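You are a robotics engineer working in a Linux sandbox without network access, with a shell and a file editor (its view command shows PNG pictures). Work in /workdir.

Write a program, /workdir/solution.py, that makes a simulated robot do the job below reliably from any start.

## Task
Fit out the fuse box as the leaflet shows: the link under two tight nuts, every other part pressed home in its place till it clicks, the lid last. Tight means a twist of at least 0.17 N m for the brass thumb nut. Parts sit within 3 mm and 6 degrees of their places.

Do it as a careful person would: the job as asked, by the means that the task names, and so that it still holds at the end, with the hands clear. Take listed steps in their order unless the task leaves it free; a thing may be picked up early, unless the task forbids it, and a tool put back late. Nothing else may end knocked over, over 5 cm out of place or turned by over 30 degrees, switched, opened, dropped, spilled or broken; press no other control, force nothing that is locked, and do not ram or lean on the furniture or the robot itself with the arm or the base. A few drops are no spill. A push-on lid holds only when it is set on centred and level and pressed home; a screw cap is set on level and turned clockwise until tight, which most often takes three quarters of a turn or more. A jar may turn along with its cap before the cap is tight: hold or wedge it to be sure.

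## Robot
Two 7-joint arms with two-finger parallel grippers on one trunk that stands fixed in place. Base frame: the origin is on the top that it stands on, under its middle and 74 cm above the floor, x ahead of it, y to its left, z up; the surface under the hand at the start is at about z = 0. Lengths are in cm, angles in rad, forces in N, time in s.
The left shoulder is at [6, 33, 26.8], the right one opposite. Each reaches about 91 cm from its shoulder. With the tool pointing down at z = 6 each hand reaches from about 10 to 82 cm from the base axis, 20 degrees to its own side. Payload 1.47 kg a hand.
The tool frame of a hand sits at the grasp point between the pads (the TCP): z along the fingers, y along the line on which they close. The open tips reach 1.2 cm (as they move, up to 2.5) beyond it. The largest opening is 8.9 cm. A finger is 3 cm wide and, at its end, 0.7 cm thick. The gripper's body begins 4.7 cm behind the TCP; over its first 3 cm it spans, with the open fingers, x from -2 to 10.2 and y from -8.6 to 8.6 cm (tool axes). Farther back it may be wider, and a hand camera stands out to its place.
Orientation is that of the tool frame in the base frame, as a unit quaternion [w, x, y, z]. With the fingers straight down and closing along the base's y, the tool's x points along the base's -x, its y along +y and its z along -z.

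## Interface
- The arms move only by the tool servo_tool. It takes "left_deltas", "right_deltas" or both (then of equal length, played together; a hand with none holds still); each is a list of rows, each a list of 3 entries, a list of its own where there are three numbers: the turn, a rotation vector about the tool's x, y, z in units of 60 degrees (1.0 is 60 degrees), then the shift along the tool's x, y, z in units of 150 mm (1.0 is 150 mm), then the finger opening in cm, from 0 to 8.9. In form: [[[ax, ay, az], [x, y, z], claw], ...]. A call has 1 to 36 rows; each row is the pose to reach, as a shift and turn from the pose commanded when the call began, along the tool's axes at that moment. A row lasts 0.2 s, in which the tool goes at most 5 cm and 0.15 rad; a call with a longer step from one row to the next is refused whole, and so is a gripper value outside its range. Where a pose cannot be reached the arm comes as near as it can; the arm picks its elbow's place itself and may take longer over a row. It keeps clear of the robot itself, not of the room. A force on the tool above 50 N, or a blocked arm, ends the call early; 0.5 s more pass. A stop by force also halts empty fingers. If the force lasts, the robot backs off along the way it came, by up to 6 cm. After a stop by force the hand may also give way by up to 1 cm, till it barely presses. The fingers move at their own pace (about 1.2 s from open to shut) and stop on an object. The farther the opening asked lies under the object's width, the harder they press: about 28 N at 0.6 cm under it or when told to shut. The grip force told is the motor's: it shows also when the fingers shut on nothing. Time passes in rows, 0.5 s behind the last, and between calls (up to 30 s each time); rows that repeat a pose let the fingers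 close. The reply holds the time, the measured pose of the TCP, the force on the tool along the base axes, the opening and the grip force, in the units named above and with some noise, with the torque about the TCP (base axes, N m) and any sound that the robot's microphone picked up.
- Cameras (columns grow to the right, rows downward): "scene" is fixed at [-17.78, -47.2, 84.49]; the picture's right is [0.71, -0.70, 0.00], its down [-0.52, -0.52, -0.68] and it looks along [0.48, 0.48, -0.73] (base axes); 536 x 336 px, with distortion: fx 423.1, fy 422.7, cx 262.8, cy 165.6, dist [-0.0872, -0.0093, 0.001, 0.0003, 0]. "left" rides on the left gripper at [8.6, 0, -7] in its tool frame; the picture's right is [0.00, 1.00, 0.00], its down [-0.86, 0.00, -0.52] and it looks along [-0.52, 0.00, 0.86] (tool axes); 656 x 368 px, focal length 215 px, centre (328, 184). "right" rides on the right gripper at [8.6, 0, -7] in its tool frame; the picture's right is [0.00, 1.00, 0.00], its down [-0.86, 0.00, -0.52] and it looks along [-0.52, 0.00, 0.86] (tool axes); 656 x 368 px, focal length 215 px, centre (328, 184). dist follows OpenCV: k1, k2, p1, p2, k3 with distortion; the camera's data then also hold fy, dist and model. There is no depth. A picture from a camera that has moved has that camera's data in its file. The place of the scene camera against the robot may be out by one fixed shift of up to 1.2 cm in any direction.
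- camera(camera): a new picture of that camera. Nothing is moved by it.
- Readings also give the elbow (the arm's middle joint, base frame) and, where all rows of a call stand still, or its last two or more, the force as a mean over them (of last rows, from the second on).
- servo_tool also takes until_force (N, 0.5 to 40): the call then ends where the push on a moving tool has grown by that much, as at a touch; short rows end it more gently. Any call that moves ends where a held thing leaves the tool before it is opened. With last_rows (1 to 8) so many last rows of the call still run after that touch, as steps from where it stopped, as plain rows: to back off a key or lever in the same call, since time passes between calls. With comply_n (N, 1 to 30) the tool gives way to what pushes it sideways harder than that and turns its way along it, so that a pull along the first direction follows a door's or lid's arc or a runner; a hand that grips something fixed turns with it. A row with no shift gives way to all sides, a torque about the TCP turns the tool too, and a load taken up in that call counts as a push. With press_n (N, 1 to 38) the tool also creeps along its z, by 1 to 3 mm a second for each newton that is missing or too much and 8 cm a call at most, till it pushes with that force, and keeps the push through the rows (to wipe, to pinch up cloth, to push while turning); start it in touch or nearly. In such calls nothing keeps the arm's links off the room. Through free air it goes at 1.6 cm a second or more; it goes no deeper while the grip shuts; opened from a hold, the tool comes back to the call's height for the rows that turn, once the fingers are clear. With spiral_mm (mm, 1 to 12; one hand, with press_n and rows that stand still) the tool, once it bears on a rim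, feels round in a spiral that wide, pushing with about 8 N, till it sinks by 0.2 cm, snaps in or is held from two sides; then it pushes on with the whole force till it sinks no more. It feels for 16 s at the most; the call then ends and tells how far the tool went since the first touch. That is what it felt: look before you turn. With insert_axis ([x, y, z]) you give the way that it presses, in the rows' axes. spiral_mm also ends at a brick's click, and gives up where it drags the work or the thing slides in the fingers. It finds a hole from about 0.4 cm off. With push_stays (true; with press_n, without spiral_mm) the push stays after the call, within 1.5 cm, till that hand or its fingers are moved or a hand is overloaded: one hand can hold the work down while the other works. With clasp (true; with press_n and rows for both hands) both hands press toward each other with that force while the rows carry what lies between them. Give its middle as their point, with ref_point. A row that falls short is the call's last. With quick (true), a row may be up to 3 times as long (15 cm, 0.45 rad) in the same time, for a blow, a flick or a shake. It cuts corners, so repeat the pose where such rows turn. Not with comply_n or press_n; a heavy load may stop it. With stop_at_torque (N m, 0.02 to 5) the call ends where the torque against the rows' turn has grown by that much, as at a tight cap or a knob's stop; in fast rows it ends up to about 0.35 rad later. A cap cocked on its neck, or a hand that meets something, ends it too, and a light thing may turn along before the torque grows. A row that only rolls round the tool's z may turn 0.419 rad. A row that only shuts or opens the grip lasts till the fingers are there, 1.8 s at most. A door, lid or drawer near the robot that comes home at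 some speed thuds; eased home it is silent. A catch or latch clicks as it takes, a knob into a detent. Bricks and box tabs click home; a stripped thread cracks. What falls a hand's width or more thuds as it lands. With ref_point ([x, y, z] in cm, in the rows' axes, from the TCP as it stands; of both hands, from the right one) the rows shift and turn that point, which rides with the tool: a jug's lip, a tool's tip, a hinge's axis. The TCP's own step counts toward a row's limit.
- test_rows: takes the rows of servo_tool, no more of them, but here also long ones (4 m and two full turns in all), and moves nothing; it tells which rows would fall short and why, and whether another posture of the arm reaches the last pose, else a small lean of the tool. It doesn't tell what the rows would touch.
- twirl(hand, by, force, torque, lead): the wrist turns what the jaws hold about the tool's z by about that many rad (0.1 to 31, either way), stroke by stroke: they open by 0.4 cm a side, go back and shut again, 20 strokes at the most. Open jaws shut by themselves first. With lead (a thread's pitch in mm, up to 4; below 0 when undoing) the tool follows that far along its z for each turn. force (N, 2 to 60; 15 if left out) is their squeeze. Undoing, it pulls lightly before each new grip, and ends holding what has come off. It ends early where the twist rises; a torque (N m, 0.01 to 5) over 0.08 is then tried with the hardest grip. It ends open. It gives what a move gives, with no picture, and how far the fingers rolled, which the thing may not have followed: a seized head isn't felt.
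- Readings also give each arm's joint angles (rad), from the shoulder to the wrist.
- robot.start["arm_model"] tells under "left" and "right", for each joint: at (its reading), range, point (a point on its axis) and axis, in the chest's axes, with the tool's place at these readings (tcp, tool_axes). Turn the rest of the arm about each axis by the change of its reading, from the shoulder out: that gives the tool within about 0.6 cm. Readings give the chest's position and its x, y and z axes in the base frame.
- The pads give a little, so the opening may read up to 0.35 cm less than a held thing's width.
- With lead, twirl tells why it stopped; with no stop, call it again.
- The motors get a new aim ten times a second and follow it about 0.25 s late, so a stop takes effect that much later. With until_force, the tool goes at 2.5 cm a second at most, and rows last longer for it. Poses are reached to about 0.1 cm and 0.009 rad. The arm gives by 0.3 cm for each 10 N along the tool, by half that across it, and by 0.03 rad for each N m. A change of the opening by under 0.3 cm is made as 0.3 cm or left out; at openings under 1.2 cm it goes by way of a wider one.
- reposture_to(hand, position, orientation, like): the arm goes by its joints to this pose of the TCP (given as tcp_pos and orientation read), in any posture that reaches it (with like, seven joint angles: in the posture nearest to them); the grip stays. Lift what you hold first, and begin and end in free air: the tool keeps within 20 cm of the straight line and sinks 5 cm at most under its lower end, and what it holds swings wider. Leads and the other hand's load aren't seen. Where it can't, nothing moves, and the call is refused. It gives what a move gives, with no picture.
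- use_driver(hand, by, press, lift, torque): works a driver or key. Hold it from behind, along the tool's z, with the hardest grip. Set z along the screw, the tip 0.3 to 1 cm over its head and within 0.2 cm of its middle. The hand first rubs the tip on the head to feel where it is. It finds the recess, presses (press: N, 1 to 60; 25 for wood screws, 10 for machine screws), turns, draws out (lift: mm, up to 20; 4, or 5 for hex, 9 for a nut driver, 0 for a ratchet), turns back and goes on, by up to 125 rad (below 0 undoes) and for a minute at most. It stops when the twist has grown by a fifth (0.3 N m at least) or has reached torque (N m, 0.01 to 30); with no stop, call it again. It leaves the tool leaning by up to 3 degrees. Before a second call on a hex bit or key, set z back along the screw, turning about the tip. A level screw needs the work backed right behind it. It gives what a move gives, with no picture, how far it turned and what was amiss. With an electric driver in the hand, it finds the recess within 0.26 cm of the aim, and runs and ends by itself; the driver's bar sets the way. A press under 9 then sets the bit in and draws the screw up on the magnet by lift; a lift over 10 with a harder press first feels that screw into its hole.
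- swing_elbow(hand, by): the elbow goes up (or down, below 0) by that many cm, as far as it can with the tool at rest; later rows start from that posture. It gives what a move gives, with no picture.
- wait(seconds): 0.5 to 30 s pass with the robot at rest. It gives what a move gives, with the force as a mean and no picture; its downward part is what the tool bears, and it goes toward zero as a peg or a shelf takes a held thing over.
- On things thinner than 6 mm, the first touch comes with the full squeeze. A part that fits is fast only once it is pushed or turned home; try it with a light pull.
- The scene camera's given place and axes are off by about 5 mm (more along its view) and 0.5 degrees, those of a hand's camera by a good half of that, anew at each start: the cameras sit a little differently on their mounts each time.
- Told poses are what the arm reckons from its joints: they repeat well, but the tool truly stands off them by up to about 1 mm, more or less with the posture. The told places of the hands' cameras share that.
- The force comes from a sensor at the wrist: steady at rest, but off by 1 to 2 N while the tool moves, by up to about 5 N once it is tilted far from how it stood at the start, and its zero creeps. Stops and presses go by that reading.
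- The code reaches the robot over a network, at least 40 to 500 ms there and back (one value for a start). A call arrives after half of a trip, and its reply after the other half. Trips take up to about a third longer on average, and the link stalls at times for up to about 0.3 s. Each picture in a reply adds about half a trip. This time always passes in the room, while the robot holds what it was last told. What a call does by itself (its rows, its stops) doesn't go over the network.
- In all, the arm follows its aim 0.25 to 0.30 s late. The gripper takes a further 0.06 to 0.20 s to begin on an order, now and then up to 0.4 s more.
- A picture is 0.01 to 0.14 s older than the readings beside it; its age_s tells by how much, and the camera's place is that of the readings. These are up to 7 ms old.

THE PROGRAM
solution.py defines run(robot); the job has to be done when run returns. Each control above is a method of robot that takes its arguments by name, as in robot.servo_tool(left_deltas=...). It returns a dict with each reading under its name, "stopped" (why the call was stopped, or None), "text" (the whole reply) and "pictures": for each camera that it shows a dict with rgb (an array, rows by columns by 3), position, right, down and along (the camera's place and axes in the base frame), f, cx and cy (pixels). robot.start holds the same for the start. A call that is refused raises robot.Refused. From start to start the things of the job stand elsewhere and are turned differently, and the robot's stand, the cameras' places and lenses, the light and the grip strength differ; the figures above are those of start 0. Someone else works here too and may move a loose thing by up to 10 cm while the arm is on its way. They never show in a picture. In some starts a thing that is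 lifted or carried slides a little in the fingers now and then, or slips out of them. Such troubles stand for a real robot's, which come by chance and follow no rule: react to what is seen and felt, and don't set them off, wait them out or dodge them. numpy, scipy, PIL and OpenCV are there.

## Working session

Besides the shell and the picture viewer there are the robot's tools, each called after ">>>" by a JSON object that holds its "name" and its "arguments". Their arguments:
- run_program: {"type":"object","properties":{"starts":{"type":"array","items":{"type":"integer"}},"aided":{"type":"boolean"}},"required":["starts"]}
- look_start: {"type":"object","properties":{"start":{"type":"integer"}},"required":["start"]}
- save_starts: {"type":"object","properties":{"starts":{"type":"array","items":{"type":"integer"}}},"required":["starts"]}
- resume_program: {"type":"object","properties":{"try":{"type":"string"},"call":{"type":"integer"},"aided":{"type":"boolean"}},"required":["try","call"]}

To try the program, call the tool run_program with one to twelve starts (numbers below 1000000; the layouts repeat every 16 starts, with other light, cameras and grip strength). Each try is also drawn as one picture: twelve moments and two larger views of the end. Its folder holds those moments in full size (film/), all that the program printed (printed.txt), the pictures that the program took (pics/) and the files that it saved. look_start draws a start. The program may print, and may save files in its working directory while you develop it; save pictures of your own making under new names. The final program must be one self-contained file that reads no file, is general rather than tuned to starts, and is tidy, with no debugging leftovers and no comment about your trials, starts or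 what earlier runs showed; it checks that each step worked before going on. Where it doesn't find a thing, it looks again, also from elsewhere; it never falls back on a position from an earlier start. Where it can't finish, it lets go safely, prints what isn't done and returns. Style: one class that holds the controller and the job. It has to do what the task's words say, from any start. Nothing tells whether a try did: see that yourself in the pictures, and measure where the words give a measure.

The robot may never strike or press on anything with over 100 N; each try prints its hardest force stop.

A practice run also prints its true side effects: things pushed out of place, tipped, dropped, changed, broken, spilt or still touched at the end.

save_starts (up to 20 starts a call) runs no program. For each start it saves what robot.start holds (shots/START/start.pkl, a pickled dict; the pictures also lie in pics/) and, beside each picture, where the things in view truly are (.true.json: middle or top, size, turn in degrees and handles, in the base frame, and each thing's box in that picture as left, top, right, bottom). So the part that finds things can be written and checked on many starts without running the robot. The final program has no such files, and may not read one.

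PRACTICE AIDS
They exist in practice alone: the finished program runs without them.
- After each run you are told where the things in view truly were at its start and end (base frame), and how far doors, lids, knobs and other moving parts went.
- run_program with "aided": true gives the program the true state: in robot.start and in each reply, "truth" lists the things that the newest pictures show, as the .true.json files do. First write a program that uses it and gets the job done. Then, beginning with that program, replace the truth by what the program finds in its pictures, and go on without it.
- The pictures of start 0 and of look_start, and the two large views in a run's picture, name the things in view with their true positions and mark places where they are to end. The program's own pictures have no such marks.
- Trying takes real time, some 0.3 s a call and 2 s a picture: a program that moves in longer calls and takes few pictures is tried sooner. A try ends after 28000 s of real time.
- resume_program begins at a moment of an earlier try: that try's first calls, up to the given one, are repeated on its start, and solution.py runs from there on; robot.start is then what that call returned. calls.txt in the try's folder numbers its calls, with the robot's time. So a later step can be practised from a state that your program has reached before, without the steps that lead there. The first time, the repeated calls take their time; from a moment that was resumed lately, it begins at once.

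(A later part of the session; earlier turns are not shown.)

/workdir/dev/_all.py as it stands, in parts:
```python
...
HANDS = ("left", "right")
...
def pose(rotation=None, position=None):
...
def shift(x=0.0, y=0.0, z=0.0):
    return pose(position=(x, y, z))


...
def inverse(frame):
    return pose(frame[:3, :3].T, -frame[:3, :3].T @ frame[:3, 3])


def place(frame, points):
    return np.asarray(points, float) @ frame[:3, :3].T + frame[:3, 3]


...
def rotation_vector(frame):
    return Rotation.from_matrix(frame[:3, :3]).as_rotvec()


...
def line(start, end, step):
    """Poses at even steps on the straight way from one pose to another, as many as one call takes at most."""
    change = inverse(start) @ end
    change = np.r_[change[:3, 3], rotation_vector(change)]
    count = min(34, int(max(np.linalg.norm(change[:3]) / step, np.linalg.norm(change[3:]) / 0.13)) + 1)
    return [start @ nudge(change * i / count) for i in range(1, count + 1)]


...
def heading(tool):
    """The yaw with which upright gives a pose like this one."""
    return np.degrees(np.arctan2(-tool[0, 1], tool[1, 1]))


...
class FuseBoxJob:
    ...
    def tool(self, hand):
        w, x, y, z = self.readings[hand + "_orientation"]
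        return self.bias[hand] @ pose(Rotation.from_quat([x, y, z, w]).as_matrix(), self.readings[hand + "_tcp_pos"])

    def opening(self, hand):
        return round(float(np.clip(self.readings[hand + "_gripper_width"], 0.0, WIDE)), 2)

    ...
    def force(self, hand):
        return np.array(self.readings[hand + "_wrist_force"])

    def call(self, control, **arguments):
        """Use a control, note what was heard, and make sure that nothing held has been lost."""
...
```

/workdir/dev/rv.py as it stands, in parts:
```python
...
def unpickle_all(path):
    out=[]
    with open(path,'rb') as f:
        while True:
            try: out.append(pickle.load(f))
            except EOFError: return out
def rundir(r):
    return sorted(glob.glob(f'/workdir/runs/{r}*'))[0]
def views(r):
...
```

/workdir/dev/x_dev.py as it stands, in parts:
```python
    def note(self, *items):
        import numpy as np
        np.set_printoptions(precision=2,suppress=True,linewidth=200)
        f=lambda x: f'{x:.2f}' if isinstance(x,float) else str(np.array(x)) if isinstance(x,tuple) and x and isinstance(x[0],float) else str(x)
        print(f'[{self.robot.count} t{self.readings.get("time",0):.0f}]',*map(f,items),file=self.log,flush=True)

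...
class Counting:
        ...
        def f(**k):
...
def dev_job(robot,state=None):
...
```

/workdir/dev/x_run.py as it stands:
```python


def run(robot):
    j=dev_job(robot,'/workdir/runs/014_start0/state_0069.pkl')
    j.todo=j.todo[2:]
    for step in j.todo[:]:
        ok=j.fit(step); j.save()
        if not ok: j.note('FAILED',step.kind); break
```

```bash
cd /workdir && cat src/g_work.py; cat dev/rv.py; cat mk py dev/sub.py
```

```text
    # ---- picking up

    def plan_grasp(self, thing, hands=HANDS, near=None):
        """The best grasp of a thing that an arm can make, or None; one near to a given tool pose is preferred."""
        if thing.kind == "nut" and thing.pose[2, 2] > 0:
            thing.pose = thing.pose @ shift(z=2 * thing.shape.middle[2]) @ turn(X, 180)
        if thing.kind == "flasher" and thing.pose[2, 2] < -0.9:
            thing.pose = axes(thing.pose[:3, 2], self.box[:3, 0], thing.pose[:3, 3])
        solids, best = self.obstacles(thing), None
        bulks = {hand: self.parked_bulk(OTHER[hand]) for hand in hands}
        for grasp in grasps(thing, solids):
            if best is not None and grasp.cost + 0.3 > best.cost:
                break
            for hand in hands:
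                cost = grasp.cost + sum(0.5 * within(grasp.tool, tool, 3.0, 180) + 3 * within(grasp.tool, tool, 1.5, 10)
                                        for failed, tool in self.failed_grasps if failed == hand)
                cost += abs(thing.middle[1] - 33 * SIDE[hand]) / 60
                cost += 0.7 * (near is not None and not within(grasp.tool, near, 3.0, 25.0))
                for back in (0, 7):
                    angles = self.posture(hand, grasp.tool @ shift(z=-back))
                    things, own = (-1, -1) if angles is None else self.arm_room(
                        hand, angles, body_spheres(grasp.opening), solids, bulks[hand])
                    cost += np.inf if things < 0.2 or own < 0.3 else 1.5 * max(0.0, 2.5 - own) + strain(angles)
                    if cost == np.inf:
                        break
                if cost < (best.cost if best else np.inf):
                    best = SimpleNamespace(**{**vars(grasp), "cost": cost, "hand": hand})
        return best

    def choose(self, kind):
        """The thing to take next with its grasp: one of that kind, or a neighbour that is in its way."""
        things = [thing for thing in self.loose if thing.kind == kind]
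        plans = [(self.plan_grasp(thing), thing) for thing in things]
        if not any(grasp for grasp, _ in plans):
            near = [other for other in self.loose if other.kind != "lid" and other not in things
                    and any(np.linalg.norm(other.middle - thing.middle) < 6.5 for thing in things)]
            plans = [(self.plan_grasp(thing), thing) for thing in near]
        plans = [plan for plan in plans if plan[0]]
        if not plans:
            self.loose = [thing for thing in self.loose if thing not in things]
            self.last_seen = things[0].middle
            raise Setback(f"the {kind} lies where it can't be gripped")
        return min(plans, key=lambda plan: plan[0].cost)

    def pick(self, kind):
        """Take a thing of that kind, or one that is in its way, after a close look."""
        grasp, thing = self.choose(kind)
        hand = grasp.hand
        self.park(OTHER[hand])
        self.failed_grasps.append((hand, grasp.tool))
        self.grip(hand, WIDE if thing.kind == "lid" else grasp.opening)
        view = self.view_of(hand, thing.middle, 27 if thing.kind == "lid" else 16,
                            heading(grasp.tool) + np.array([90, -90, 135, -135, 180, 55, -55]))
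        views = [view] if view else []
        for _ in range(3):
            hover = grasp.tool @ shift(z=-7)
            self.travel(hand, hover)
            views = views[-2:] + [self.picture(hand)]
            self.failed_grasps.pop()
            thing = self.review(thing, views)
            grasp = self.plan_grasp(thing, [hand], grasp.tool)
            if grasp is None:
                raise Setback(f"the {hand} hand can't grip the {thing.kind}")
            self.failed_grasps.append((hand, grasp.tool))
            if within(grasp.tool @ shift(z=-7), hover, 3.0, 25.0):
                break
        self.note("grasp", thing.kind, hand, grasp.use, grasp.cost, grasp.opening, grasp.tool[:3, 3], grasp.tool[:3, 2])
        self.claw[hand] = grasp.opening
        self.travel(hand, grasp.tool @ shift(z=-7))
        self.move(hand, grasp.tool @ shift(z=-3.2), 2.0, until_force=12)
        self.move(hand, grasp.tool, 0.5, until_force=7)
        planned = top_grip(thing.shape) if thing.kind == "nut" and grasp.use == "set" else grasp.grip
        self.take(hand, thing, planned, grasp.width, grasp.use if thing.kind == kind else "move")
        self.loose.remove(thing)
        self.follow(hand, line(grasp.tool, shift(z=2) @ grasp.tool, 0.7) + line(shift(z=2) @ grasp.tool, hover, 3.0))
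        self.failed_grasps.pop()

    def take(self, hand, thing, grip, width, use):
        """Close the fingers on a thing; the pads centre and square it."""
        self.grip(hand, max(0.0, width - 1.2))
        self.note("closed", self.opening(hand), self.force(hand), self.readings[hand + "_gripper_force"])
        if abs(self.opening(hand) - width) > 0.35:
            raise Setback(f"the {thing.kind} isn't between the pads of the {hand} hand")
        miss = place(inverse(self.tool(hand)), thing.middle) - place(inverse(grip), thing.shape.middle)
        self.held[hand] = Held(thing.kind, shift(*miss * (1, 0, 1)) @ inverse(grip), self.opening(hand), use)

    def let_go(self, hand, slack, back):
        """Open the fingers a little and draw back along them."""
        self.held[hand] = None
        self.grip(hand, min(WIDE, self.opening(hand) + slack))
        self.move(hand, self.tool(hand) @ shift(z=-back), 1.5)

    def put_aside(self, hand):
        """Lay what a hand holds on a free spot of the table."""
        held, solids = self.held[hand], self.obstacles() + ROBOT_SOLIDS
        rest = levelled(held.shape, self.tool(hand) @ held.pose)
        rest = shift(*-place(rest, held.shape.middle) * (1, 1, 0)) @ rest
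        spots = level_grid(shift(32, self.box[1, 3], 0.4), 18, 40, 2.0).reshape(-1, 3)
        room = clearance(spots, solids) - np.linalg.norm(held.shape.size[:2]) / 2
        costs = (np.hypot(spots[:, 0] - 20, spots[:, 1]) + 12 * np.maximum(0, 4.5 - room)
                 + 99 * (np.hypot(spots[:, 0] - 6, np.abs(spots[:, 1]) - 33) < 25))
        for spot, yaw in itertools.product(spots[np.argsort(costs)[:12]], range(0, 360, 45)):
            frame = shift(*spot[:2]) @ turn(Z, yaw) @ rest
            tool = frame @ inverse(held.pose)
            if self.reach(hand, shift(z=0.5) @ tool, 0.2) is not None and self.reach(hand, shift(z=7) @ tool) is not None:
                break
        else:
            raise Setback(f"there is no free spot for the {held.kind}")
        self.travel(hand, shift(z=7) @ tool)
        self.move(hand, shift(z=1.2) @ tool, 2.0)
        self.glide(hand, shift(z=-0.3) @ tool, 0.25, until_force=4)
        self.loose.append(Thing(held.kind, frame))
        self.let_go(hand, 1.2, 6)

    # ---- passing a part to the other hand

    def meeting(self, giver):
        """Where the hands can meet: the part's pose, and the taking hand's grip on it."""
        taker, held = OTHER[giver], self.held[giver]
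        grip = inverse(held.pose)
        turns = taking_spins(held.shape, grip, self.opening(giver) + 0.1) or (0, 180)
        inward = axes(grip[:3, 2] + Z, Z - grip[:3, 2])
        spots = [(x, y, z) for z in (10, 13, 17) for x in (21, 25) for y in (0, 6, -6)]
        bulks = {hand: self.parked_bulk(OTHER[hand]) for hand in HANDS}
        for spot, tilt, lean, spin in itertools.product(spots, (30, 45), (0, 15, -15), turns):
            frame = shift(*spot) @ turn(Y, tilt) @ turn(X, lean) @ axes(-Z, Y * SIDE[giver]) @ inverse(inward)
            take = top_grip(held.shape, spin)
            postures = (self.reach(hand, frame @ tool @ shift(z=-back), 2.0, bulks[hand])
                        for hand, tool in ((giver, grip), (taker, take)) for back in (0, 9))
            if all(angles is not None and strain(angles) < 0.2 for angles in postures):
                return frame, take
        raise Setback(f"the hands can't meet to pass the {held.kind}")

    def hand_over(self, giver):
        taker, held = OTHER[giver], self.held[giver]
        self.park(taker)
        frame, grip = self.meeting(giver)
        self.travel(giver, frame @ inverse(held.pose))
        self.grip(taker, hold_width(held.shape) + 1.3)
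        self.travel(taker, frame @ grip @ shift(z=-9))
        self.measure_held(giver, self.picture(taker))
        frame = self.tool(giver) @ held.pose
        self.move(taker, frame @ grip @ shift(z=-2.5), 2.0)
        self.move(taker, frame @ grip, 0.5, until_force=6)
        self.take(taker, Thing(held.kind, frame), grip, hold_width(held.shape), "set")
        self.let_go(giver, 1.2, 6)

    # ---- setting parts in

    def hover_over(self, hand, step, height):
        """Bring the held part over its place; gives its seat, turned as it will go in."""
        held = self.held[hand]
        self.park(OTHER[hand])
        options = []
        for spin in (0, 180):
            seat = self.box @ step.seat @ turn(Z, spin)
            tool = seat @ inverse(held.pose)
            angles = self.reach(hand, shift(z=height) @ tool, -0.5)
            if angles is not None and self.posture(hand, tool) is not None:
                options.append((abs(angles[6]), seat))
        if not options:
            raise Setback(f"the {hand} hand can't reach the place of the {held.kind}")
        seat = min(options, key=first)[1]
        self.travel(hand, shift(z=height) @ seat @ inverse(held.pose))
        view = self.side_view(hand)
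        if view is not None:
            self.measure_held(hand, view)
        return seat

    def height(self, hand, seat):
        """How far the held part stands over its seat."""
        return (self.tool(hand) @ self.held[hand].pose)[2, 3] - seat[2, 3]

    def lower(self, hand, seat, height, force, step=0.2):
        self.glide(hand, shift(z=height) @ seat @ inverse(self.held[hand].pose), step, until_force=force)
        self.note("lower", force, self.height(hand, seat), self.force(hand), self.readings.get("heard"), str(self.readings["stopped"])[:17])
        return self.height(hand, seat)

    def feel_for_hole(self, hand, seat, force):
        self.stand(hand, 3, press_n=force, spiral_mm=4)
        self.aim[hand] = None
        self.note("spiral", self.height(hand, seat), self.readings["text"].split("first touch")[-1][:30], self.readings.get("heard"))
        return self.height(hand, seat)

    def press(self, hand, target, force):
        """Push straight down toward a tool pose, starting from where the hand stands."""
        here = self.commanded(hand)
        self.glide(hand, shift(z=target[2, 3] - here[2, 3]) @ here, 0.13, until_force=force)

    def plug_in(self, hand, step):
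        """Find the socket with the part's pins, and push the part home till it clicks."""
        seat = self.hover_over(hand, step, 5.0 if step.kind == "lid" else 3.0)
        self.clicked = False
        self.lower(hand, seat, 1.8, 6, 0.7)
        if self.lower(hand, seat, 0.2, 12) > 0.8 and self.feel_for_hole(hand, seat, 10) > 0.8:
            raise Setback(f"the {step.kind} doesn't go into its place")
        if not self.clicked:
            self.press(hand, shift(z=-1.6) @ seat @ inverse(self.held[hand].pose), 29)
        self.note("pressed", self.height(hand, seat), self.readings.get("heard"), self.clicked)
        if self.clicked:
            self.let_go(hand, 0.7, 5)
        else:
            self.push_home(hand, step, seat)

    def push_home(self, hand, step, seat):
        """Let go of a part that stands in its socket, and push on its top with the fingers shut."""
        top = axes(-Z, self.tool(hand)[:3, 0], seat[:3, 3] + tip_reach(0.0) * Z)
        self.let_go(hand, 0.7, 3)
        self.last_seen = seat[:3, 3]
        self.grip(hand, 0.0)
        self.move(hand, shift(z=1.5) @ top)
        self.press(hand, shift(z=-2.0) @ top, 38)
        self.note("pushed", self.tool(hand)[2, 3] - top[2, 3], self.readings.get("heard"))
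        self.move(hand, shift(z=5) @ top)
        if not self.clicked:
            raise Setback(f"the {step.kind} didn't click home")

    def slip_on(self, hand, step, rest):
        """Lower a part over the studs till it rests at that height over its seat; gives the seat."""
        seat = self.hover_over(hand, step, 3.3)
        self.lower(hand, seat, 2.1, 5, 0.7)
        if self.lower(hand, seat, rest - 0.6, 4) > rest + 0.3 and self.feel_for_hole(hand, seat, 6) > rest + 0.3:
            raise Setback(f"the {step.kind} doesn't slip onto its stud")
        return seat

    def lay_link(self, hand, step):
        self.slip_on(hand, step, 0.0)
        self.let_go(hand, 0.8, 5)

    def screw_on(self, hand, step):
        """Slip a nut onto its stud, spin it down while it stands over the link's body, and tighten it."""
        seat = self.slip_on(hand, step, 0.65)
        self.held[hand] = None
        self.grip(hand, NUT + 0.8)
        self.move(hand, shift(*seat[:2, 3], seat[2, 3] + 2.55) @ axes(-Z, self.tool(hand)[:3, 0]), 0.5)
        self.aim[hand] = None
        self.call("twirl", hand=hand, by=14.5, force=15)
        self.note("twirl", self.tool(hand)[:3, 3], self.opening(hand), self.readings["text"][-60:])
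        self.claw[hand] = NUT + 0.9
        self.move(hand, shift(z=2.5) @ self.tool(hand))
        self.tighten(hand, seat[:3, 3])

    def tighten(self, hand, top):
        """Turn a nut home in short strokes, with the pads set off so that they miss the link's body."""
        away = unit(top - place(self.box, (*np.mean(STUDS, axis=0), top[2])))
        frames = [axes(-Z, sign * away, top + away + tip_reach(NUT) * Z) for sign in (1, -1)]
        start = min(frames, key=lambda frame: abs(self.posture(hand, frame)[6]))

        def at(angle, height=-1.0):
            return shift(*top) @ turn(Z, angle) @ shift(*-top) @ shift(z=height) @ start

        def stroke(torque):
            """Grip anew and turn; gives the angle after which the nut held against that torque, if it did."""
            now = np.degrees(rotation_vector(self.commanded(hand) @ inverse(start))[2])
            path = [self.commanded(hand)] + [at(angle) for angle in np.linspace(now, SWING, 10)[1:]] + [at(SWING)]
            if not self.follow(hand, path, [NUT + 0.8] * 10 + [NUT - 1.2]) or abs(self.opening(hand) - NUT) > 0.3:
                raise Setback("the nut isn't on its stud")
            torque -= np.clip(self.readings[hand + "_moment"][2], -0.15, 0.0)
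            if self.follow(hand, [at(angle) for angle in np.linspace(SWING, -SWING, 12)[1:]], stop_at_torque=torque):
                return np.inf
            self.note("stroke", torque, gap(self.tool(hand), at(SWING))[1], self.readings[hand + "_moment"])
            return gap(self.tool(hand), at(SWING))[1]

        self.travel(hand, at(0, 4.0))
        self.move(hand, at(0, 1.8))
        self.move(hand, at(0), 0.4, until_force=6)
        for count in range(40):
            if stroke(0.18) < np.inf:
                stroke(0.3)
                if stroke(0.2) < 35:
                    break
        else:
            raise Setback("the nut doesn't get tight")
        self.grip(hand, NUT + 0.8)
        self.move(hand, at(0, 1.2))
        self.grip(hand, 0.0)
        self.glide(hand, at(0, -0.5), 0.15, until_force=4)
        proud = self.tool(hand)[2, 3] - tip_reach(0.0) - top[2]
        self.note("top", count, proud)
        self.move(hand, at(0, 5.0))
        if proud > 0.18:
            raise Setback("the nut has jammed above the link")

    # ---- the steps in their order

    def advance(self, step, setbacks):
        """Make the next move toward a step; tells whether the step is done."""
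        hand = next((hand for hand in HANDS if self.held[hand]), None)
        if hand is None:
            if self.last_seen is not None or not any(thing.kind == step.kind for thing in self.loose):
                self.search(step.kind, setbacks)
            self.pick(step.kind)
        elif self.held[hand].use == "move" or self.held[hand].setbacks > 2:
            self.put_aside(hand)
        elif self.held[hand].use == "pass":
            self.hand_over(hand)
        else:
            {"link": self.lay_link, "nut": self.screw_on}.get(step.kind, self.plug_in)(hand, step)
            return True
        return False

    def recover(self):
        """After a setback, draw the empty hands back from things and lift what is held."""
        for hand in sorted(HANDS, key=lambda hand: self.held[hand] is not None):
            self.aim[hand] = None
            tool = self.tool(hand)
            low = room_left(carried(tool, self.load_spheres(hand)), self.obstacles() + [TABLE]) < 3
            if self.held[hand]:
                self.held[hand].setbacks += 1
                if low:
                    self.glide(hand, shift(z=4) @ tool, 1.0)
            elif low or gap(tool, self.tool(OTHER[hand]))[0] < 8:
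                self.grip(hand, min(WIDE, self.opening(hand) + 0.8 * (self.opening(hand) > self.claw[hand] + 0.2)))
                self.glide(hand, tool @ shift(z=-6), 1.5)

    def fit(self, step):
        """Do one step of the leaflet; tells whether it got done."""
        setbacks = 0
        for _ in range(30):
            try:
                if self.advance(step, setbacks):
                    self.seated.append(Thing(step.kind, self.box @ step.seat))
                    self.todo = [other for other in self.todo if other is not step]
                    self.last_seen = None
                    return True
            except Setback as setback:
                print(f"Setback: {setback}.")
                self.note("SETBACK", setback)
                setbacks += 1
                with contextlib.suppress(Setback):
                    self.recover()
                if setbacks > 9:
                    break
        return False
from ds import *
def unpickle_all(path):
    out=[]
    with open(path,'rb') as f:
        while True:
            try: out.append(pickle.load(f))
            except EOFError: return out
def rundir(r):
    return sorted(glob.glob(f'/workdir/runs/{r}*'))[0]
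def views(r):
    d=rundir(r); pics=[(f,json.load(open(f))) for f in sorted(glob.glob(d+'/pics/*.json')) if 'true' not in f and '/000_' not in f and 'scene' not in f]
    out=[]; k=0
    for m in unpickle_all(d+'/views.pkl'):
        while k<len(pics) and np.abs(np.array(pics[k][1]['position'])-m['told'][:3,3]).max()>0.011: k+=1
        if k>=len(pics): break
        m['rgb']=np.ascontiguousarray(cv2.imread(pics[k][0][:-5]+'.png')[...,::-1]); m['file']=pics[k][0][:-5]+'.png'; k+=1
        v=fat(m); v.tone=v.rgb/v.white; out.append(v)
    return out
def state(r,n=None):
    fs=sorted(glob.glob(rundir(r)+'/state_*.pkl')); f=fs[-1] if n is None else [f for f in fs if int(f[-8:-4])<=n][-1]
    from mock import Mock
    j=FuseBoxJob(Mock(0)); d=pickle.load(open(f,'rb')); allsteps=[s for g in LEAFLET_STEPS for s in g]
    for k in('loose','seated','mistakes'): d[k]=[Thing(*t) for t in d[k]]
    d['held']={h:t and Thing(*t) for h,t in d['held'].items()}; d['todo']=[allsteps[i] for i in d['todo']]
    vars(j).update(d); j.note=lambda *a: print(*a); j.dump=lambda *a:0; j.save=lambda:0
    return j
def save(name,im): cv2.imwrite(f'/workdir/v/{name}.png',np.ascontiguousarray(im[...,::-1]))
#!/usr/bin/env bash
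cd /workdir; cat src/*.py "$@" > solution.py; python3 -m py_compile solution.py && wc -l solution.py
#!/usr/bin/env bash
cd /workdir; PYTHONPATH=$PYTHONPATH:/workdir/dev OMP_NUM_THREADS=1 OPENBLAS_NUM_THREADS=1 exec python3 "$@"
def sub(f,a,b,n=1):
    f='/workdir/src/'+f if '/' not in f else f
    s=open(f).read(); assert a in s,(f,a); open(f,'w').write(s.replace(a,b) if n==0 else s.replace(a,b,n))
def cut(f,a,b,new):
    f='/workdir/src/'+f if '/' not in f else f
    s=open(f).read(); i=s.index(a); k=s.index(b,i) if b else len(s); open(f,'w').write(s[:i]+new+s[k:])
```

```bash
cd /workdir && cat runs/021_start0/log.txt | cut -c1-220; ./py - <<'E'
from rv import *
C=unpickle_all('runs/021_start0/calls.pkl')
for n,name,k,r,aim,bias in C:
    if name=='servo_tool' and (k.get('until_force',0)>=12 or k.get('press_n')):
        h=[x for x in k if x.endswith('_deltas')][0][:-7]
        print(n,h,{a:b for a,b in k.items() if 'delta' not in a},len(k[h+'_deltas']),np.round(k[h+'_deltas'][-1][1][2]*15,2),'t',r['time'],r[h+'_tcp_pos'],r[h+'_wrist_force'],r.get('heard'),str(r['stopped'])[:150])
E
```

```text
[77 t200] review brown relay brown relay 0.30 0.29 [ 36.88 -38.29   1.38] [0. 1. 0.]
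[77 t200] grasp brown relay right pass 1.09 3.95 [ 37.47 -39.02   2.6 ] [ 0.  0. -1.]
[81 t210] closed 2.81 [0.4 0.  0.4] 27.80
[88 t222] held brown relay 106.84 97.98 [0.31 0.91] [0.02 0.01 0.06] [ 0.   -0.09 -0.  ] ('err', [0.01, -0.0, 0.04], 52)
[91 t230] closed 2.81 [0.3 0.4 0.5] 27.80
[100 t249] held brown relay 60.25 49.11 [0.25 0.94] [ 0.01 -0.03  0.08] [-0.    0.13  0.  ] ('err', [-0.08, -0.03, 0.12], 0)
[101 t252] lower 6 1.73 [ 0.3 -0.1 -0.2] None None
[102 t254] lower 12 0.66 [-2.1  4.   9.7] None None
[103 t259] pressed -0.69 snap True
[105 t264] SETBACK the left hand didn't get to its place: None
[136 t344] review brown relay brown relay 0.27 0.26 [39.79 11.13  4.47] [-0.    0.1  -0.99]
[138 t348] review brown relay brown relay 0.30 0.36 [39.78 10.94  4.32] [-0.01 -0.01 -1.  ]
[138 t348] grasp brown relay left set 0.37 3.95 [39.75 10.98  7.53] [ 0.01 -0.01 -1.  ]
[142 t359] closed 2.81 [-0.7  0.2  0.4] 27.80
[149 t369] held brown relay 58.86 51.40 [0.24 0.93] [-0.1  -0.    0.06] [ 0.   -0.68  0.  ] ('err', [-0.01, -0.04, 0.08], 1)
[150 t372] lower 6 1.73 [ 0.3  0.2 -0.3] None None
[151 t375] lower 12 0.68 [0.1 1.  0.9] None stopped in row 8 
[152 t379] pressed 0.31 None False
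[157 t391] pushed 0.40 None
[158 t393] SETBACK the brown relay didn't click home
[185 t449] REFUSED reposture_to it found no way there; nothing moved right [20.04067741822796, 22.041368197476483, 22.402267047552545]
[185 t449] REFUSED reposture_to it found no way there; nothing moved right [19.97785015857789, 22.041368197476483, 25.401609097977083]
[185 t449] REFUSED reposture_to it found no way there; nothing moved right [19.894080479044465, 22.041368197476483, 29.400731831876463]
[186 t456] REFUSED reposture_to it found no way there; nothing moved right [11.987460565143767, 13.98815134439229, 22.402267047552545]
[186 t456] REFUSED reposture_to it found no way there; nothing moved right [11.987460565143767, 14.05097860404236, 25.401609097977083]
[186 t456] REFUSED reposture_to it found no way there; nothing moved right [11.987460565143767, 14.134748283575787, 29.400731831876463]
[194 t485] review brown relay brown relay 0.33 0.29 [39.76 10.93  4.71] [ 0.02 -0.03 -1.  ]
[194 t485] grasp brown relay left set 0.37 3.95 [39.83 11.01  7.92] [-0.02 -0.03 -1.  ]
[198 t496] closed 2.84 [0.2 0.3 0.4] 28.60
[205 t509] held brown relay 62.07 35.29 [0.25 0.94] [ 0.15 -0.02  0.03] [ 0.    2.45 -0.  ] ('err', [-0.04, -0.01, 0.06], 2)
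[206 t513] lower 6 1.79 [ 0.1 -0.1 -0.1] None None
[207 t515] lower 12 0.53 [-0.6  1.8  5.9] None None
[208 t519] pressed -0.10 snap True
[210 t523] SETBACK the left hand didn't get to its place: None
[231 t578] REFUSED reposture_to it found no way there; nothing moved right [11.987460565143767, -15.530764589146672, 16.996309031911405]
[242 t607] review brown relay brown relay 0.28 0.27 [39.72 10.97  4.39] [ 0.01  0.   -1.  ]
[244 t612] review brown relay brown relay 0.29 0.32 [39.72 10.93  4.36] [ 0.01 -0.01 -1.  ]
[244 t612] grasp brown relay left set 0.37 3.95 [39.75 10.97  7.57] [-0.01 -0.01 -1.  ]
[248 t622] closed 2.81 [0.4 0.1 0.2] 27.80
[255 t633] held brown relay 59.65 33.52 [0.24 0.93] [-0.04 -0.03  0.39] [-0.   -1.42 -0.  ] ('err', [0.02, -0.05, 0.12], 1)
[256 t636] lower 6 1.85 [ 0.1  0.2 -0.3] None None
[257 t639] lower 12 0.65 [0.  1.1 0.7] None stopped in row 8 
[258 t643] pressed 0.25 None False
[263 t655] pushed 0.37 None
[264 t656] SETBACK the brown relay didn't click home
[279 t689] review brown relay brown relay 0.28 0.32 [39.86 10.97  4.69] [-0.05  0.   -1.  ]
[279 t689] grasp brown relay left set 0.37 3.95 [39.7  10.96  7.9 ] [ 0.05  0.   -1.  ]
[283 t699] closed 2.84 [-1.9  0.1  0.6] 27.70
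[290 t710] held brown relay 59.56 55.12 [0.23 0.94] [-0.07 -0.03  0.04] [ 0.    0.22 -0.  ] ('err', [0.0, -0.1, 0.04], 3)
[291 t713] lower 6 1.75 [-0.1 -0.1 -0.1] None None
[292 t716] lower 12 0.51 [-0.8  3.1  6.8] None None
[293 t720] pressed -0.53 snap True
[295 t725] SETBACK the left hand didn't get to its place: None
[316 t774] REFUSED reposture_to it found no way there; nothing moved right [11.987460565143767, 13.98815134439229, 22.402267047552545]
[316 t774] REFUSED reposture_to it found no way there; nothing moved right [11.987460565143767, 14.05097860404236, 25.401609097977083]
[316 t774] REFUSED reposture_to it found no way there; nothing moved right [11.987460565143767, 14.134748283575787, 29.400731831876463]
[316 t774] REFUSED reposture_to it found no way there; nothing moved right [20.04067741822796, 22.041368197476483, 22.402267047552545]
[316 t774] REFUSED reposture_to it found no way there; nothing moved right [19.97785015857789, 22.041368197476483, 25.401609097977083]
[316 t774] REFUSED reposture_to it found no way there; nothing moved right [19.894080479044465, 22.041368197476483, 29.400731831876463]
[325 t802] review brown relay brown relay 0.27 0.26 [39.73 10.94  4.43] [ 0.01 -0.02 -1.  ]
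[327 t807] review brown relay brown relay 0.28 0.29 [39.75 10.89  4.34] [ 0.   -0.03 -1.  ]
[327 t807] grasp brown relay left set 0.37 3.95 [39.75 10.99  7.56] [-0.   -0.03 -1.  ]
[331 t817] closed 2.81 [0.1 0.  0.3] 28.20
[338 t827] held brown relay 58.42 34.46 [0.24 0.94] [-0.16 -0.03  0.23] [-0.   -5.12  0.  ] ('err', [0.04, -0.04, 0.06], 4)
[339 t830] lower 6 1.81 [ 0.  -0.1 -0.2] None None
[340 t833] lower 12 0.71 [ 0.1 -0.1  0.8] None stopped in row 8 
[341 t837] pressed 0.30 None False
[346 t849] pushed 0.38 None
[347 t851] SETBACK the brown relay didn't click home
[362 t882] review brown relay brown relay 0.29 0.33 [39.79 10.93  4.72] [-0.02  0.01 -1.  ]
[362 t882] grasp brown relay left set 0.37 3.95 [39.74 10.91  7.93] [ 0.02  0.01 -1.  ]
[366 t893] closed 2.84 [0.3 0.  0.7] 27.80
[373 t903] held brown relay 60.56 59.44 [0.24 0.94] [ 0.   -0.01  0.02] [-0.   -1.09  0.  ] ('err', [0.02, -0.0, 0.02], 1)
[374 t906] lower 6 1.77 [-0.1 -0.3  0. ] None None
[375 t909] lower 12 0.51 [-0.8  3.1  7.9] None None
[376 t913] pressed -0.46 snap True
[378 t917] SETBACK the left hand didn't get to its place: None
[409 t995] review brown relay brown relay 0.26 0.34 [39.86 10.92  4.28] [-0.05 -0.01 -1.  ]
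[409 t995] grasp brown relay left set 0.37 3.95 [39.7  10.97  7.49] [ 0.05 -0.01 -1.  ]
[413 t1005] closed 2.84 [-0.9 -0.1  0.7] 28.40
[420 t1015] held brown relay 58.61 55.07 [0.24 0.94] [-0.05 -0.02  0.  ] [ 0.   -0.76  0.  ] ('err', [0.07, -0.03, 0.01], 2)
[421 t1018] lower 6 1.74 [-0.2 -0.1 -0.1] None None
[422 t1021] lower 12 0.58 [-0.2  1.6  6.5] None None
[423 t1025] pressed -0.11 snap True
[425 t1029] SETBACK the left hand didn't get to its place: None
[446 t1070] REFUSED reposture_to it found no way there; nothing moved right [20.04067741822796, 22.041368197476483, 22.402267047552545]
[446 t1070] REFUSED reposture_to it found no way there; nothing moved right [19.97785015857789, 22.041368197476483, 25.401609097977083]
[446 t1070] REFUSED reposture_to it found no way there; nothing moved right [19.894080479044465, 22.041368197476483, 29.400731831876463]
[446 t1070] REFUSED reposture_to it found no way there; nothing moved right [11.987460565143767, 13.98815134439229, 22.402267047552545]
[446 t1070] REFUSED reposture_to it found no way there; nothing moved right [11.987460565143767, 14.05097860404236, 25.401609097977083]
[446 t1070] REFUSED reposture_to it found no way there; nothing moved right [11.987460565143767, 14.134748283575787, 29.400731831876463]
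[454 t1094] review brown relay brown relay 0.29 0.28 [39.78 10.93  4.42] [ 0.02 -0.   -1.  ]
[454 t1094] grasp brown relay left set 0.37 3.95 [39.77 11.    7.64] [ 0.   -0.02 -1.  ]
[458 t1104] closed 2.84 [-0.5  2.1  0.6] 27.60
[465 t1116] held brown relay 59.68 57.13 [0.26 0.95] [-0.06 -0.03  0.07] [0.   1.07 0.  ] ('err', [-0.06, -0.0, 0.12], 1)
[466 t1119] lower 6 1.77 [-0.3  0.  -0.3] None None
[467 t1122] lower 12 1.03 [ 0.2 -0.5  0.4] None stopped in row 8 
[468 t1139] spiral 1.00 : [-0.06, 0.24, -0.01]
chest p None
[468 t1139] SETBACK the brown relay doesn't go into its place
[476 t1153] held brown relay 61.56 55.10 [0.24 0.94] [0.02 0.01 0.04] [-0.    0.03  0.  ] ('err', [-0.06, -0.03, 0.08], 1)
[477 t1156] lower 6 1.77 [-0.3 -0.2 -0.1] None None
[478 t1159] lower 12 0.96 [-0.3 -0.3  0.8] None stopped in row 8 
[479 t1176] spiral 0.97 : [0.01, 0.22, 0.0]
chest posi None
[479 t1176] SETBACK the brown relay doesn't go into its place
[480 t1178] FAILED brown relay
79 right {'until_force': 12} 2 3.8 t 205.8 [37.47, -38.97, 5.8] [0.2, -0.1, 0.2] None None
102 left {'until_force': 12} 8 1.6 t 254.5 [39.77, 10.93, 8.37] [-2.1, 4.0, 9.7] None None
103 left {'until_force': 29} 18 2.26 t 259.2 [39.79, 10.78, 7.02] [-11.7, 7.1, 31.8] snap None
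140 left {'until_force': 12} 2 3.8 t 354.2 [39.69, 10.93, 10.71] [0.2, -0.1, 0.2] None None
151 left {'until_force': 12} 8 1.6 t 375.3 [39.81, 10.88, 8.32] [0.1, 1.0, 0.9] None stopped in row 8 (left hand): the force on the tool changed by as much as was asked; the commanded pose now lies on the row's line, as far along as th
152 left {'until_force': 29} 18 2.28 t 379.2 [39.78, 10.88, 7.95] [0.0, 1.1, 0.9] None stopped in row 14 (left hand): the force on the tool changed by as much as was asked; the commanded pose now lies on the row's line, as far along as t
157 left {'until_force': 38} 27 3.5 t 391.4 [39.69, 10.92, 9.05] [-0.8, 1.0, 2.3] None stopped in row 22 (left hand): the force on the tool changed by as much as was asked; the commanded pose now lies on the row's line, as far along as t
196 left {'until_force': 12} 2 3.8 t 491.2 [39.87, 11.04, 11.14] [0.1, 0.2, 0.1] None None
207 left {'until_force': 12} 8 1.6 t 515.2 [39.77, 10.91, 8.15] [-0.6, 1.8, 5.9] None None
208 left {'until_force': 29} 17 2.12 t 518.7 [39.71, 10.92, 7.52] [2.3, -1.6, -7.2] snap stopped in row 12 (left hand): the force on the tool changed by as much as was asked; the commanded pose now lies on the row's line, as far along as t
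246 left {'until_force': 12} 2 3.8 t 617.8 [39.78, 10.95, 10.72] [0.1, -0.1, 0.1] None None
257 left {'until_force': 12} 8 1.6 t 639.2 [39.74, 11.0, 8.66] [0.0, 1.1, 0.7] None stopped in row 8 (left hand): the force on the tool changed by as much as was asked; the commanded pose now lies on the row's line, as far along as th
258 left {'until_force': 29} 18 2.25 t 642.9 [39.77, 10.97, 8.26] [0.6, 0.6, 0.4] None stopped in row 13 (left hand): the force on the tool changed by as much as was asked; the commanded pose now lies on the row's line, as far along as t
263 left {'until_force': 38} 27 3.5 t 654.8 [39.79, 10.84, 9.02] [0.3, -0.1, 0.9] None stopped in row 22 (left hand): the force on the tool changed by as much as was asked; the commanded pose now lies on the row's line, as far along as t
281 left {'until_force': 12} 2 3.8 t 694.7 [39.57, 10.87, 11.09] [0.0, -0.1, 0.2] None None
292 left {'until_force': 12} 8 1.6 t 715.7 [39.78, 10.96, 8.16] [-0.8, 3.1, 6.8] None None
293 left {'until_force': 29} 17 2.11 t 720.1 [39.76, 10.86, 7.12] [-12.1, 7.0, 32.2] snap None
329 left {'until_force': 12} 2 3.8 t 812.6 [39.73, 11.02, 10.73] [0.1, -0.2, 0.4] None None
340 left {'until_force': 12} 8 1.59 t 833.3 [39.75, 11.09, 8.51] [0.1, -0.1, 0.8] None stopped in row 8 (left hand): the force on the tool changed by as much as was asked; the commanded pose now lies on the row's line, as far along as th
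341 left {'until_force': 29} 18 2.3 t 837.1 [39.77, 11.07, 8.1] [-0.1, -0.5, 0.1] None stopped in row 14 (left hand): the force on the tool changed by as much as was asked; the commanded pose now lies on the row's line, as far along as t
346 left {'until_force': 38} 27 3.5 t 849.3 [39.85, 10.96, 9.03] [0.3, 0.0, 1.5] None stopped in row 22 (left hand): the force on the tool changed by as much as was asked; the commanded pose now lies on the row's line, as far along as t
364 left {'until_force': 12} 2 3.8 t 888.4 [39.66, 10.81, 11.13] [0.0, -0.2, 0.1] None None
375 left {'until_force': 12} 8 1.6 t 909.0 [39.8, 10.98, 8.17] [-0.8, 3.1, 7.9] None None
376 left {'until_force': 29} 17 2.11 t 913.4 [39.76, 10.82, 7.2] [-11.9, 6.6, 32.4] snap None
411 left {'until_force': 12} 2 3.8 t 1000.8 [39.54, 10.95, 10.68] [-0.1, -0.1, 0.2] None None
422 left {'until_force': 12} 8 1.6 t 1021.3 [39.82, 10.91, 8.23] [-0.2, 1.6, 6.5] None None
423 left {'until_force': 29} 17 2.18 t 1024.8 [39.73, 10.92, 7.54] [2.0, -2.1, -7.2] snap stopped in row 12 (left hand): the force on the tool changed by as much as was asked; the commanded pose now lies on the row's line, as far along as t
456 left {'until_force': 12} 2 3.8 t 1099.8 [39.77, 10.98, 10.81] [-0.1, -0.2, 0.2] None None
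467 left {'until_force': 12} 8 1.6 t 1121.8 [39.75, 10.78, 8.73] [0.2, -0.5, 0.4] None stopped in row 8 (left hand): the force on the tool changed by as much as was asked; the commanded pose now lies on the row's line, as far along as th
468 left {'press_n': 10, 'spiral_mm': 4} 3 0 t 1139.4 [39.7, 11.03, 8.7] [-0.9, -2.7, 7.2] None None
478 left {'until_force': 12} 8 1.6 t 1158.6 [39.82, 10.77, 8.69] [-0.3, -0.3, 0.8] None stopped in row 8 (left hand): the force on the tool changed by as much as was asked; the commanded pose now lies on the row's line, as far along as th
479 left {'press_n': 10, 'spiral_mm': 4} 3 0 t 1176.3 [39.82, 11.0, 8.7] [-3.1, -1.1, 9.3] None None
```

```bash
cd /workdir && ./py - <<'E'
from rv import *
C=unpickle_all('runs/021_start0/calls.pkl')
D={c[0]:c for c in C}
def T(n,h='left'):
    r=D[n][3]; w,x,y,z=r[h+'_orientation']
    return pose(Rotation.from_quat([x,y,z,w]).as_matrix(), r[h+'_tcp_pos'])
yaw=0
print('first',round(heading(T(103))))
for a,b in ((142,152),(198,208),(248,258),(283,293),(331,341),(366,376),(413,423),(458,468)):
    d=(heading(T(b))-heading(T(a))+180)%360-180; yaw+=d
    print(a,b,round(heading(T(a)),1),round(heading(T(b)),1),'relay yaw',round(yaw%360),D[b][3].get('heard'), 'tilt',np.round(T(b)[:3,2],3))
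V=views('021')
for v in V:
    t=[t for t in v.truth if 'brown' in t['name']]
    if t and t[0]['centre'][2]<5: print(v.n,t[0]['name'],t[0]['centre'],t[0]['yaw'],t[0]['tilt'])
print(D[152][3]['text'])
print(D[103][3]['text'])
E
```

```text
first 90
142 152 90.0 90.0 relay yaw 360 None tilt [ 0.    -0.014 -1.   ]
198 208 -90.8 90.0 relay yaw 181 snap tilt [ 0.003  0.04  -0.999]
248 258 90.0 90.0 relay yaw 181 None tilt [ 0.001 -0.018 -1.   ]
283 293 90.2 90.1 relay yaw 181 snap tilt [ 0. -0. -1.]
331 341 90.0 90.2 relay yaw 181 None tilt [-0.001 -0.083 -0.997]
366 376 90.6 90.0 relay yaw 180 snap tilt [ 0.001 -0.021 -1.   ]
413 423 89.9 90.0 relay yaw 180 snap tilt [ 0.003 -0.014 -1.   ]
458 468 -178.9 88.5 relay yaw 88 None tilt [-0.003  0.014 -1.   ]
74 brown relay [36.9, -38.3, 1.4] -52.0 90
77 brown relay [36.9, -38.3, 1.4] -52.0 90
109 brown relay [39.8, 11.0, 4.4] 90.0 0
111 brown relay [39.8, 11.0, 4.4] 90.0 0
113 brown relay [39.8, 11.0, 4.4] 90.0 0
115 brown relay [39.8, 11.0, 4.4] 90.0 0
117 brown relay [39.8, 11.0, 4.4] 90.0 0
120 brown relay [39.8, 11.0, 4.4] 90.0 0
122 brown relay [39.8, 11.0, 4.4] 90.0 0
124 brown relay [39.8, 11.0, 4.4] 90.0 0
126 brown relay [39.8, 11.0, 4.4] 90.0 0
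128 brown relay [39.8, 11.0, 4.4] 90.0 0
133 brown relay [39.8, 11.0, 4.4] 90.0 0
136 brown relay [39.8, 11.0, 4.4] 90.0 0
138 brown relay [39.8, 11.0, 4.4] 90.0 0
162 brown relay [39.8, 11.0, 4.8] 90.0 1
164 brown relay [39.8, 11.0, 4.8] 90.0 1
166 brown relay [39.8, 11.0, 4.8] 90.0 1
168 brown relay [39.8, 11.0, 4.8] 90.0 1
170 brown relay [39.8, 11.0, 4.8] 90.0 1
172 brown relay [39.8, 11.0, 4.8] 90.0 1
174 brown relay [39.8, 11.0, 4.8] 90.0 1
177 brown relay [39.8, 11.0, 4.8] 90.0 1
179 brown relay [39.8, 11.0, 4.8] 90.0 1
181 brown relay [39.8, 11.0, 4.8] 90.0 1
183 brown relay [39.8, 11.0, 4.8] 90.0 1
185 brown relay [39.8, 11.0, 4.8] 90.0 1
191 brown relay [39.8, 11.0, 4.8] 90.0 1
194 brown relay [39.8, 11.0, 4.8] 90.0 1
214 brown relay [39.7, 11.0, 4.4] -90.0 0
216 brown relay [39.7, 11.0, 4.4] -90.0 0
218 brown relay [39.7, 11.0, 4.4] -90.0 0
220 brown relay [39.7, 11.0, 4.4] -90.0 0
222 brown relay [39.7, 11.0, 4.4] -90.0 0
225 brown relay [39.7, 11.0, 4.4] -90.0 0
227 brown relay [39.7, 11.0, 4.4] -90.0 0
229 brown relay [39.7, 11.0, 4.4] -90.0 0
231 brown relay [39.7, 11.0, 4.4] -90.0 0
234 brown relay [39.7, 11.0, 4.4] -90.0 0
239 brown relay [39.7, 11.0, 4.4] -90.0 0
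242 brown relay [39.7, 11.0, 4.4] -90.0 0
244 brown relay [39.7, 11.0, 4.4] -90.0 0
268 brown relay [39.8, 11.0, 4.7] -90.0 0
270 brown relay [39.8, 11.0, 4.7] -90.0 0
272 brown relay [39.8, 11.0, 4.7] -90.0 0
276 brown relay [39.8, 11.0, 4.7] -90.0 0
279 brown relay [39.8, 11.0, 4.7] -90.0 0
299 brown relay [39.8, 11.0, 4.4] -90.0 0
301 brown relay [39.8, 11.0, 4.4] -90.0 0
303 brown relay [39.8, 11.0, 4.4] -90.0 0
305 brown relay [39.8, 11.0, 4.4] -90.0 0
308 brown relay [39.8, 11.0, 4.4] -90.0 0
310 brown relay [39.8, 11.0, 4.4] -90.0 0
312 brown relay [39.8, 11.0, 4.4] -90.0 0
314 brown relay [39.8, 11.0, 4.4] -90.0 0
316 brown relay [39.8, 11.0, 4.4] -90.0 0
322 brown relay [39.8, 11.0, 4.4] -90.0 0
325 brown relay [39.8, 11.0, 4.4] -90.0 0
327 brown relay [39.8, 11.0, 4.4] -90.0 0
351 brown relay [39.8, 11.0, 4.7] -90.0 0
353 brown relay [39.8, 11.0, 4.7] -90.0 0
355 brown relay [39.8, 11.0, 4.7] -90.0 0
359 brown relay [39.8, 11.0, 4.7] -90.0 0
362 brown relay [39.8, 11.0, 4.7] -90.0 0
382 brown relay [39.8, 11.0, 4.4] -90.0 0
384 brown relay [39.8, 11.0, 4.4] -90.0 0
386 brown relay [39.8, 11.0, 4.4] -90.0 0
388 brown relay [39.8, 11.0, 4.4] -90.0 0
390 brown relay [39.8, 11.0, 4.4] -90.0 0
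393 brown relay [39.8, 11.0, 4.4] -90.0 0
395 brown relay [39.8, 11.0, 4.4] -90.0 0
397 brown relay [39.8, 11.0, 4.4] -90.0 0
399 brown relay [39.8, 11.0, 4.4] -90.0 0
401 brown relay [39.8, 11.0, 4.4] -90.0 0
406 brown relay [39.8, 11.0, 4.4] -90.0 0
409 brown relay [39.8, 11.0, 4.4] -90.0 0
429 brown relay [39.7, 11.0, 4.4] -90.0 0
431 brown relay [39.7, 11.0, 4.4] -90.0 0
433 brown relay [39.7, 11.0, 4.4] -90.0 0
435 brown relay [39.7, 11.0, 4.4] -90.0 0
438 brown relay [39.7, 11.0, 4.4] -90.0 0
440 brown relay [39.7, 11.0, 4.4] -90.0 0
442 brown relay [39.7, 11.0, 4.4] -90.0 0
444 brown relay [39.7, 11.0, 4.4] -90.0 0
446 brown relay [39.7, 11.0, 4.4] -90.0 0
451 brown relay [39.7, 11.0, 4.4] -90.0 0
454 brown relay [39.7, 11.0, 4.4] -90.0 0
time: 379.2
left_tcp_pos: [39.78, 10.88, 7.95]
left_orientation: [0.005, 0.707, -0.707, 0.005]
left_wrist_force: [0.0, 1.1, 0.9]
left_moment: [0.01, -0.03, -0.04]
left_gripper_width: 2.81
left_gripper_force: 27.7
left_joint angles: [0.55, 0.037, 0.026, 2.482, 0.017, 0.614, -1.009]
left_elbow: [11.28, 29.6, 55.91]
right_tcp_pos: [29.06, 4.84, 17.5]
right_orientation: [0.24, -0.25, 0.936, 0.063]
right_wrist_force: [0.2, -0.1, 0.1]
right_moment: [0.0, 0.02, 0.03]
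right_gripper_width: 4.0
right_gripper_force: 0.0
right_joint angles: [1.038, -0.225, 0.028, 2.592, -0.649, 0.415, -2.047]
right_elbow: [5.1, -34.2, 56.51]
left joints allow a turn about the tool's z of: [1.92, -4.014]
chest position: [-0.0, 0.01, 26.81]
chest axes: [[1.0, 0.0, 0.0], [0.0, 1.0, 0.0], [0.0, 0.0, 1.0]]
stopped in row 14 (left hand): the force on the tool changed by as much as was asked; the commanded pose now lies on the row's line, as far along as the tool got
time: 259.2
left_tcp_pos: [39.79, 10.78, 7.02]
left_orientation: [-0.001, 0.707, -0.707, -0.001]
left_wrist_force: [-11.7, 7.1, 31.8]
left_moment: [0.16, 0.34, -0.01]
left_gripper_width: 2.81
left_gripper_force: 27.8
left_joint angles: [0.524, 0.068, 0.059, 2.478, -0.009, 0.597, -0.983]
left_elbow: [12.1, 29.1, 55.72]
right_tcp_pos: [28.99, 4.79, 17.52]
right_orientation: [0.24, -0.251, 0.935, 0.064]
right_wrist_force: [-0.1, 0.0, 0.2]
right_moment: [-0.02, -0.01, 0.01]
right_gripper_width: 4.0
right_gripper_force: 0.0
right_joint angles: [1.037, -0.23, 0.028, 2.599, -0.648, 0.41, -2.049]
right_elbow: [5.11, -34.3, 56.5]
left joints allow a turn about the tool's z of: [2.094, -4.014]
chest position: [-0.01, 0.01, 26.81]
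chest axes: [[1.0, 0.0, 0.0004], [0.0, 1.0, 0.0001], [-0.0004, -0.0001, 1.0]]
heard: snap
```

```bash
cd /workdir && ls runs; grep -n "lower\|press\|push\|spiral\|SETB" runs/020*/log.txt runs/019*/log.txt runs/018*/log.txt | cut -c1-200 | head -50; ./py - <<'E'
from rv import *
for run in ('020',):
  C=unpickle_all(rundir(run)+'/calls.pkl')
  for n,name,k,r,aim,bias in C:
    if name=='servo_tool' and (k.get('until_force',0)>=10 or k.get('press_n')) and len(k[[x for x in k if x.endswith('_deltas')][0]])>2:
        h=[x for x in k if x.endswith('_deltas')][0][:-7]
        print(n,h,{a:b for a,b in k.items() if 'delta' not in a},len(k[h+'_deltas']),np.round(k[h+'_deltas'][-1][1][2]*15,2),'t',r['time'],r[h+'_tcp_pos'],r[h+'_wrist_force'],r.get('heard'),str(r['stopped'])[:18])
E
```

```text
002_start0
003_start0
004_start0
005_start0
006_start0
007_start0
008_start0
009_start3
010_start3
011_start0
012_start10
012_start3
012_start6
012_start7
013_start0
014_start0
015_start0
016_start0
017_start0
018_start0
019_start0
020_start0
021_start0
runs/020_start0/log.txt:9:[102 t250] lower 6 1.55 [ 0.1  0.1 -0.1] None None
runs/020_start0/log.txt:10:[103 t252] lower 6 1.33 [-0.1  0.1  0.7] None stopped in row 5 
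runs/020_start0/log.txt:12:[104 t259] spiral .92, -4.014]
runs/020_start0/log.txt:17:[105 t262] lower 24 0.64 [-0.3 -0.3  0.7] None stopped in row 10
runs/020_start0/log.txt:18:[106 t266] lower 33 0.09 [ 0.  -0.4 -0.9] snap stopped in row 17
runs/020_start0/log.txt:27:[142 t339] lower 6 1.57 [ 0.2 -0.1  0. ] None None
runs/020_start0/log.txt:28:[143 t341] lower 6 0.95 [ 0.2  0.2 -0.4] None stopped in row 5 
runs/020_start0/log.txt:29:[144 t358] spiral 7, 2.384, 0.005, 1.286, -0.288]
runs/020_start0/log.txt:35:[145 t362] lower 24 -0.04 [-0.6  0.6  0.4] snap stopped in row 13
runs/018_start0/log.txt:5:[85 t216] lower 5 2.08 [ 0.2  0.1 -0.4] None None
runs/018_start0/log.txt:6:[86 t219] lower 4 0.56 [0.2 0.2 0.3] None stopped in row 10 (left hand): the force on the tool changed by as much as was asked; the commanded pose now lies on the row's line,
runs/018_start0/log.txt:23:[168 t561] lower 5 2.17 [0.2 0.2 0. ] None None
runs/018_start0/log.txt:24:[169 t564] lower 4 0.54 [0.4 0.2 0.7] None stopped in row 10 (left hand): the force on the tool changed by as much as was asked; the commanded pose now lies on the row's lin
104 left {'press_n': 10, 'spiral_mm': 4} 3 0 t 258.6 [39.78, 11.26, 8.34] [0.7, -0.4, 0.7] None stopped in row 3 (
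105 left {'until_force': 24} 22 2.51 t 261.7 [39.81, 11.21, 8.27] [-0.3, -0.3, 0.7] None stopped in row 10 
106 left {'until_force': 33} 21 2.44 t 266.1 [39.76, 11.14, 7.72] [0.0, -0.4, -0.9] snap stopped in row 17 
144 left {'press_n': 10, 'spiral_mm': 4} 3 0 t 358.4 [39.74, 7.02, 7.97] [-4.7, -9.7, 8.4] None None
145 left {'until_force': 24} 19 2.16 t 362.0 [39.77, 7.04, 7.57] [-0.6, 0.6, 0.4] snap stopped in row 13 
```

```bash
cd /workdir && cp dev/x_run.py dev/x_run_steps.py && cat > dev/x_exp.py <<'E'


def run(robot):
    j=dev_job(robot,'/workdir/runs/014_start0/state_0069.pkl'); j.robot.count=101
    h='left'; j.aim=dict.fromkeys(HANDS); j.claw[h]=1.55
    T0=j.tool(h); j.aim[h]=T0
    def rep(tag):
        j.note(tag,(j.tool(h)[:3,3]-T0[:3,3]),j.force(h),np.array(j.readings[h+'_moment']),j.readings.get('heard'),str(j.readings['stopped'])[:60],j.opening(h))
    def raw(T,n=2,**k):
        back=inverse(j.aim[h]); P=line(j.aim[h],T,k.pop('step',0.2))+[T]*n
        rows=[[(rotation_vector(back@f)/np.radians(60)).tolist(),(place(back,f[:3,3])/15).tolist(),float(j.claw[h])] for f in P]
        j.call('servo_tool',**{h+'_deltas':rows},**k); j.aim[h]=T if not j.readings['stopped'] and 'press_n' not in k and 'comply_n' not in k else j.tool(h)
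    def staged(z,tag):
        for i in range(18):
            z-=0.15; raw(shift(z=z)@T0); rep(f'{tag} {z:.2f}')
            if j.readings.get('heard') or j.force(h)[2]>41 or j.readings['stopped']: break
        return z
    raw(shift(z=-1.0)@T0); z=staged(-1.0,'held')
    for i in range(12):
        z+=0.3; raw(shift(z=z)@T0); rep(f'pull {z:.2f}')
    raw(shift(z=1)@T0); raw(shift(z=-1.0)@T0)
    raw(shift(z=-3.6)@T0,0,step=0.13,comply_n=2,until_force=38); rep('comply')
    j.aim[h]=j.tool(h); raw(shift(z=1)@T0); raw(shift(z=-1.0)@T0)
    raw(j.aim[h],12,press_n=34); rep('press_n')
    j.aim[h]=j.tool(h); raw(shift(z=1)@T0); raw(shift(z=-1.0)@T0)
    raw(shift(z=-2.6)@T0,0,until_force=10); rep('touch')
    j.claw[h]=3.6; raw(j.aim[h]); raw(shift(z=2)@T0); j.claw[h]=0; raw(j.aim[h]);
    raw(shift(z=-2.6)@T0,0,until_force=4); rep('touch top')
    staged(j.tool(h)[2,3]-T0[2,3],'shut')
    raw(shift(z=3)@T0)
E
./mk dev/x_dev.py dev/x_exp.py
```

```text
1913 solution.py
```

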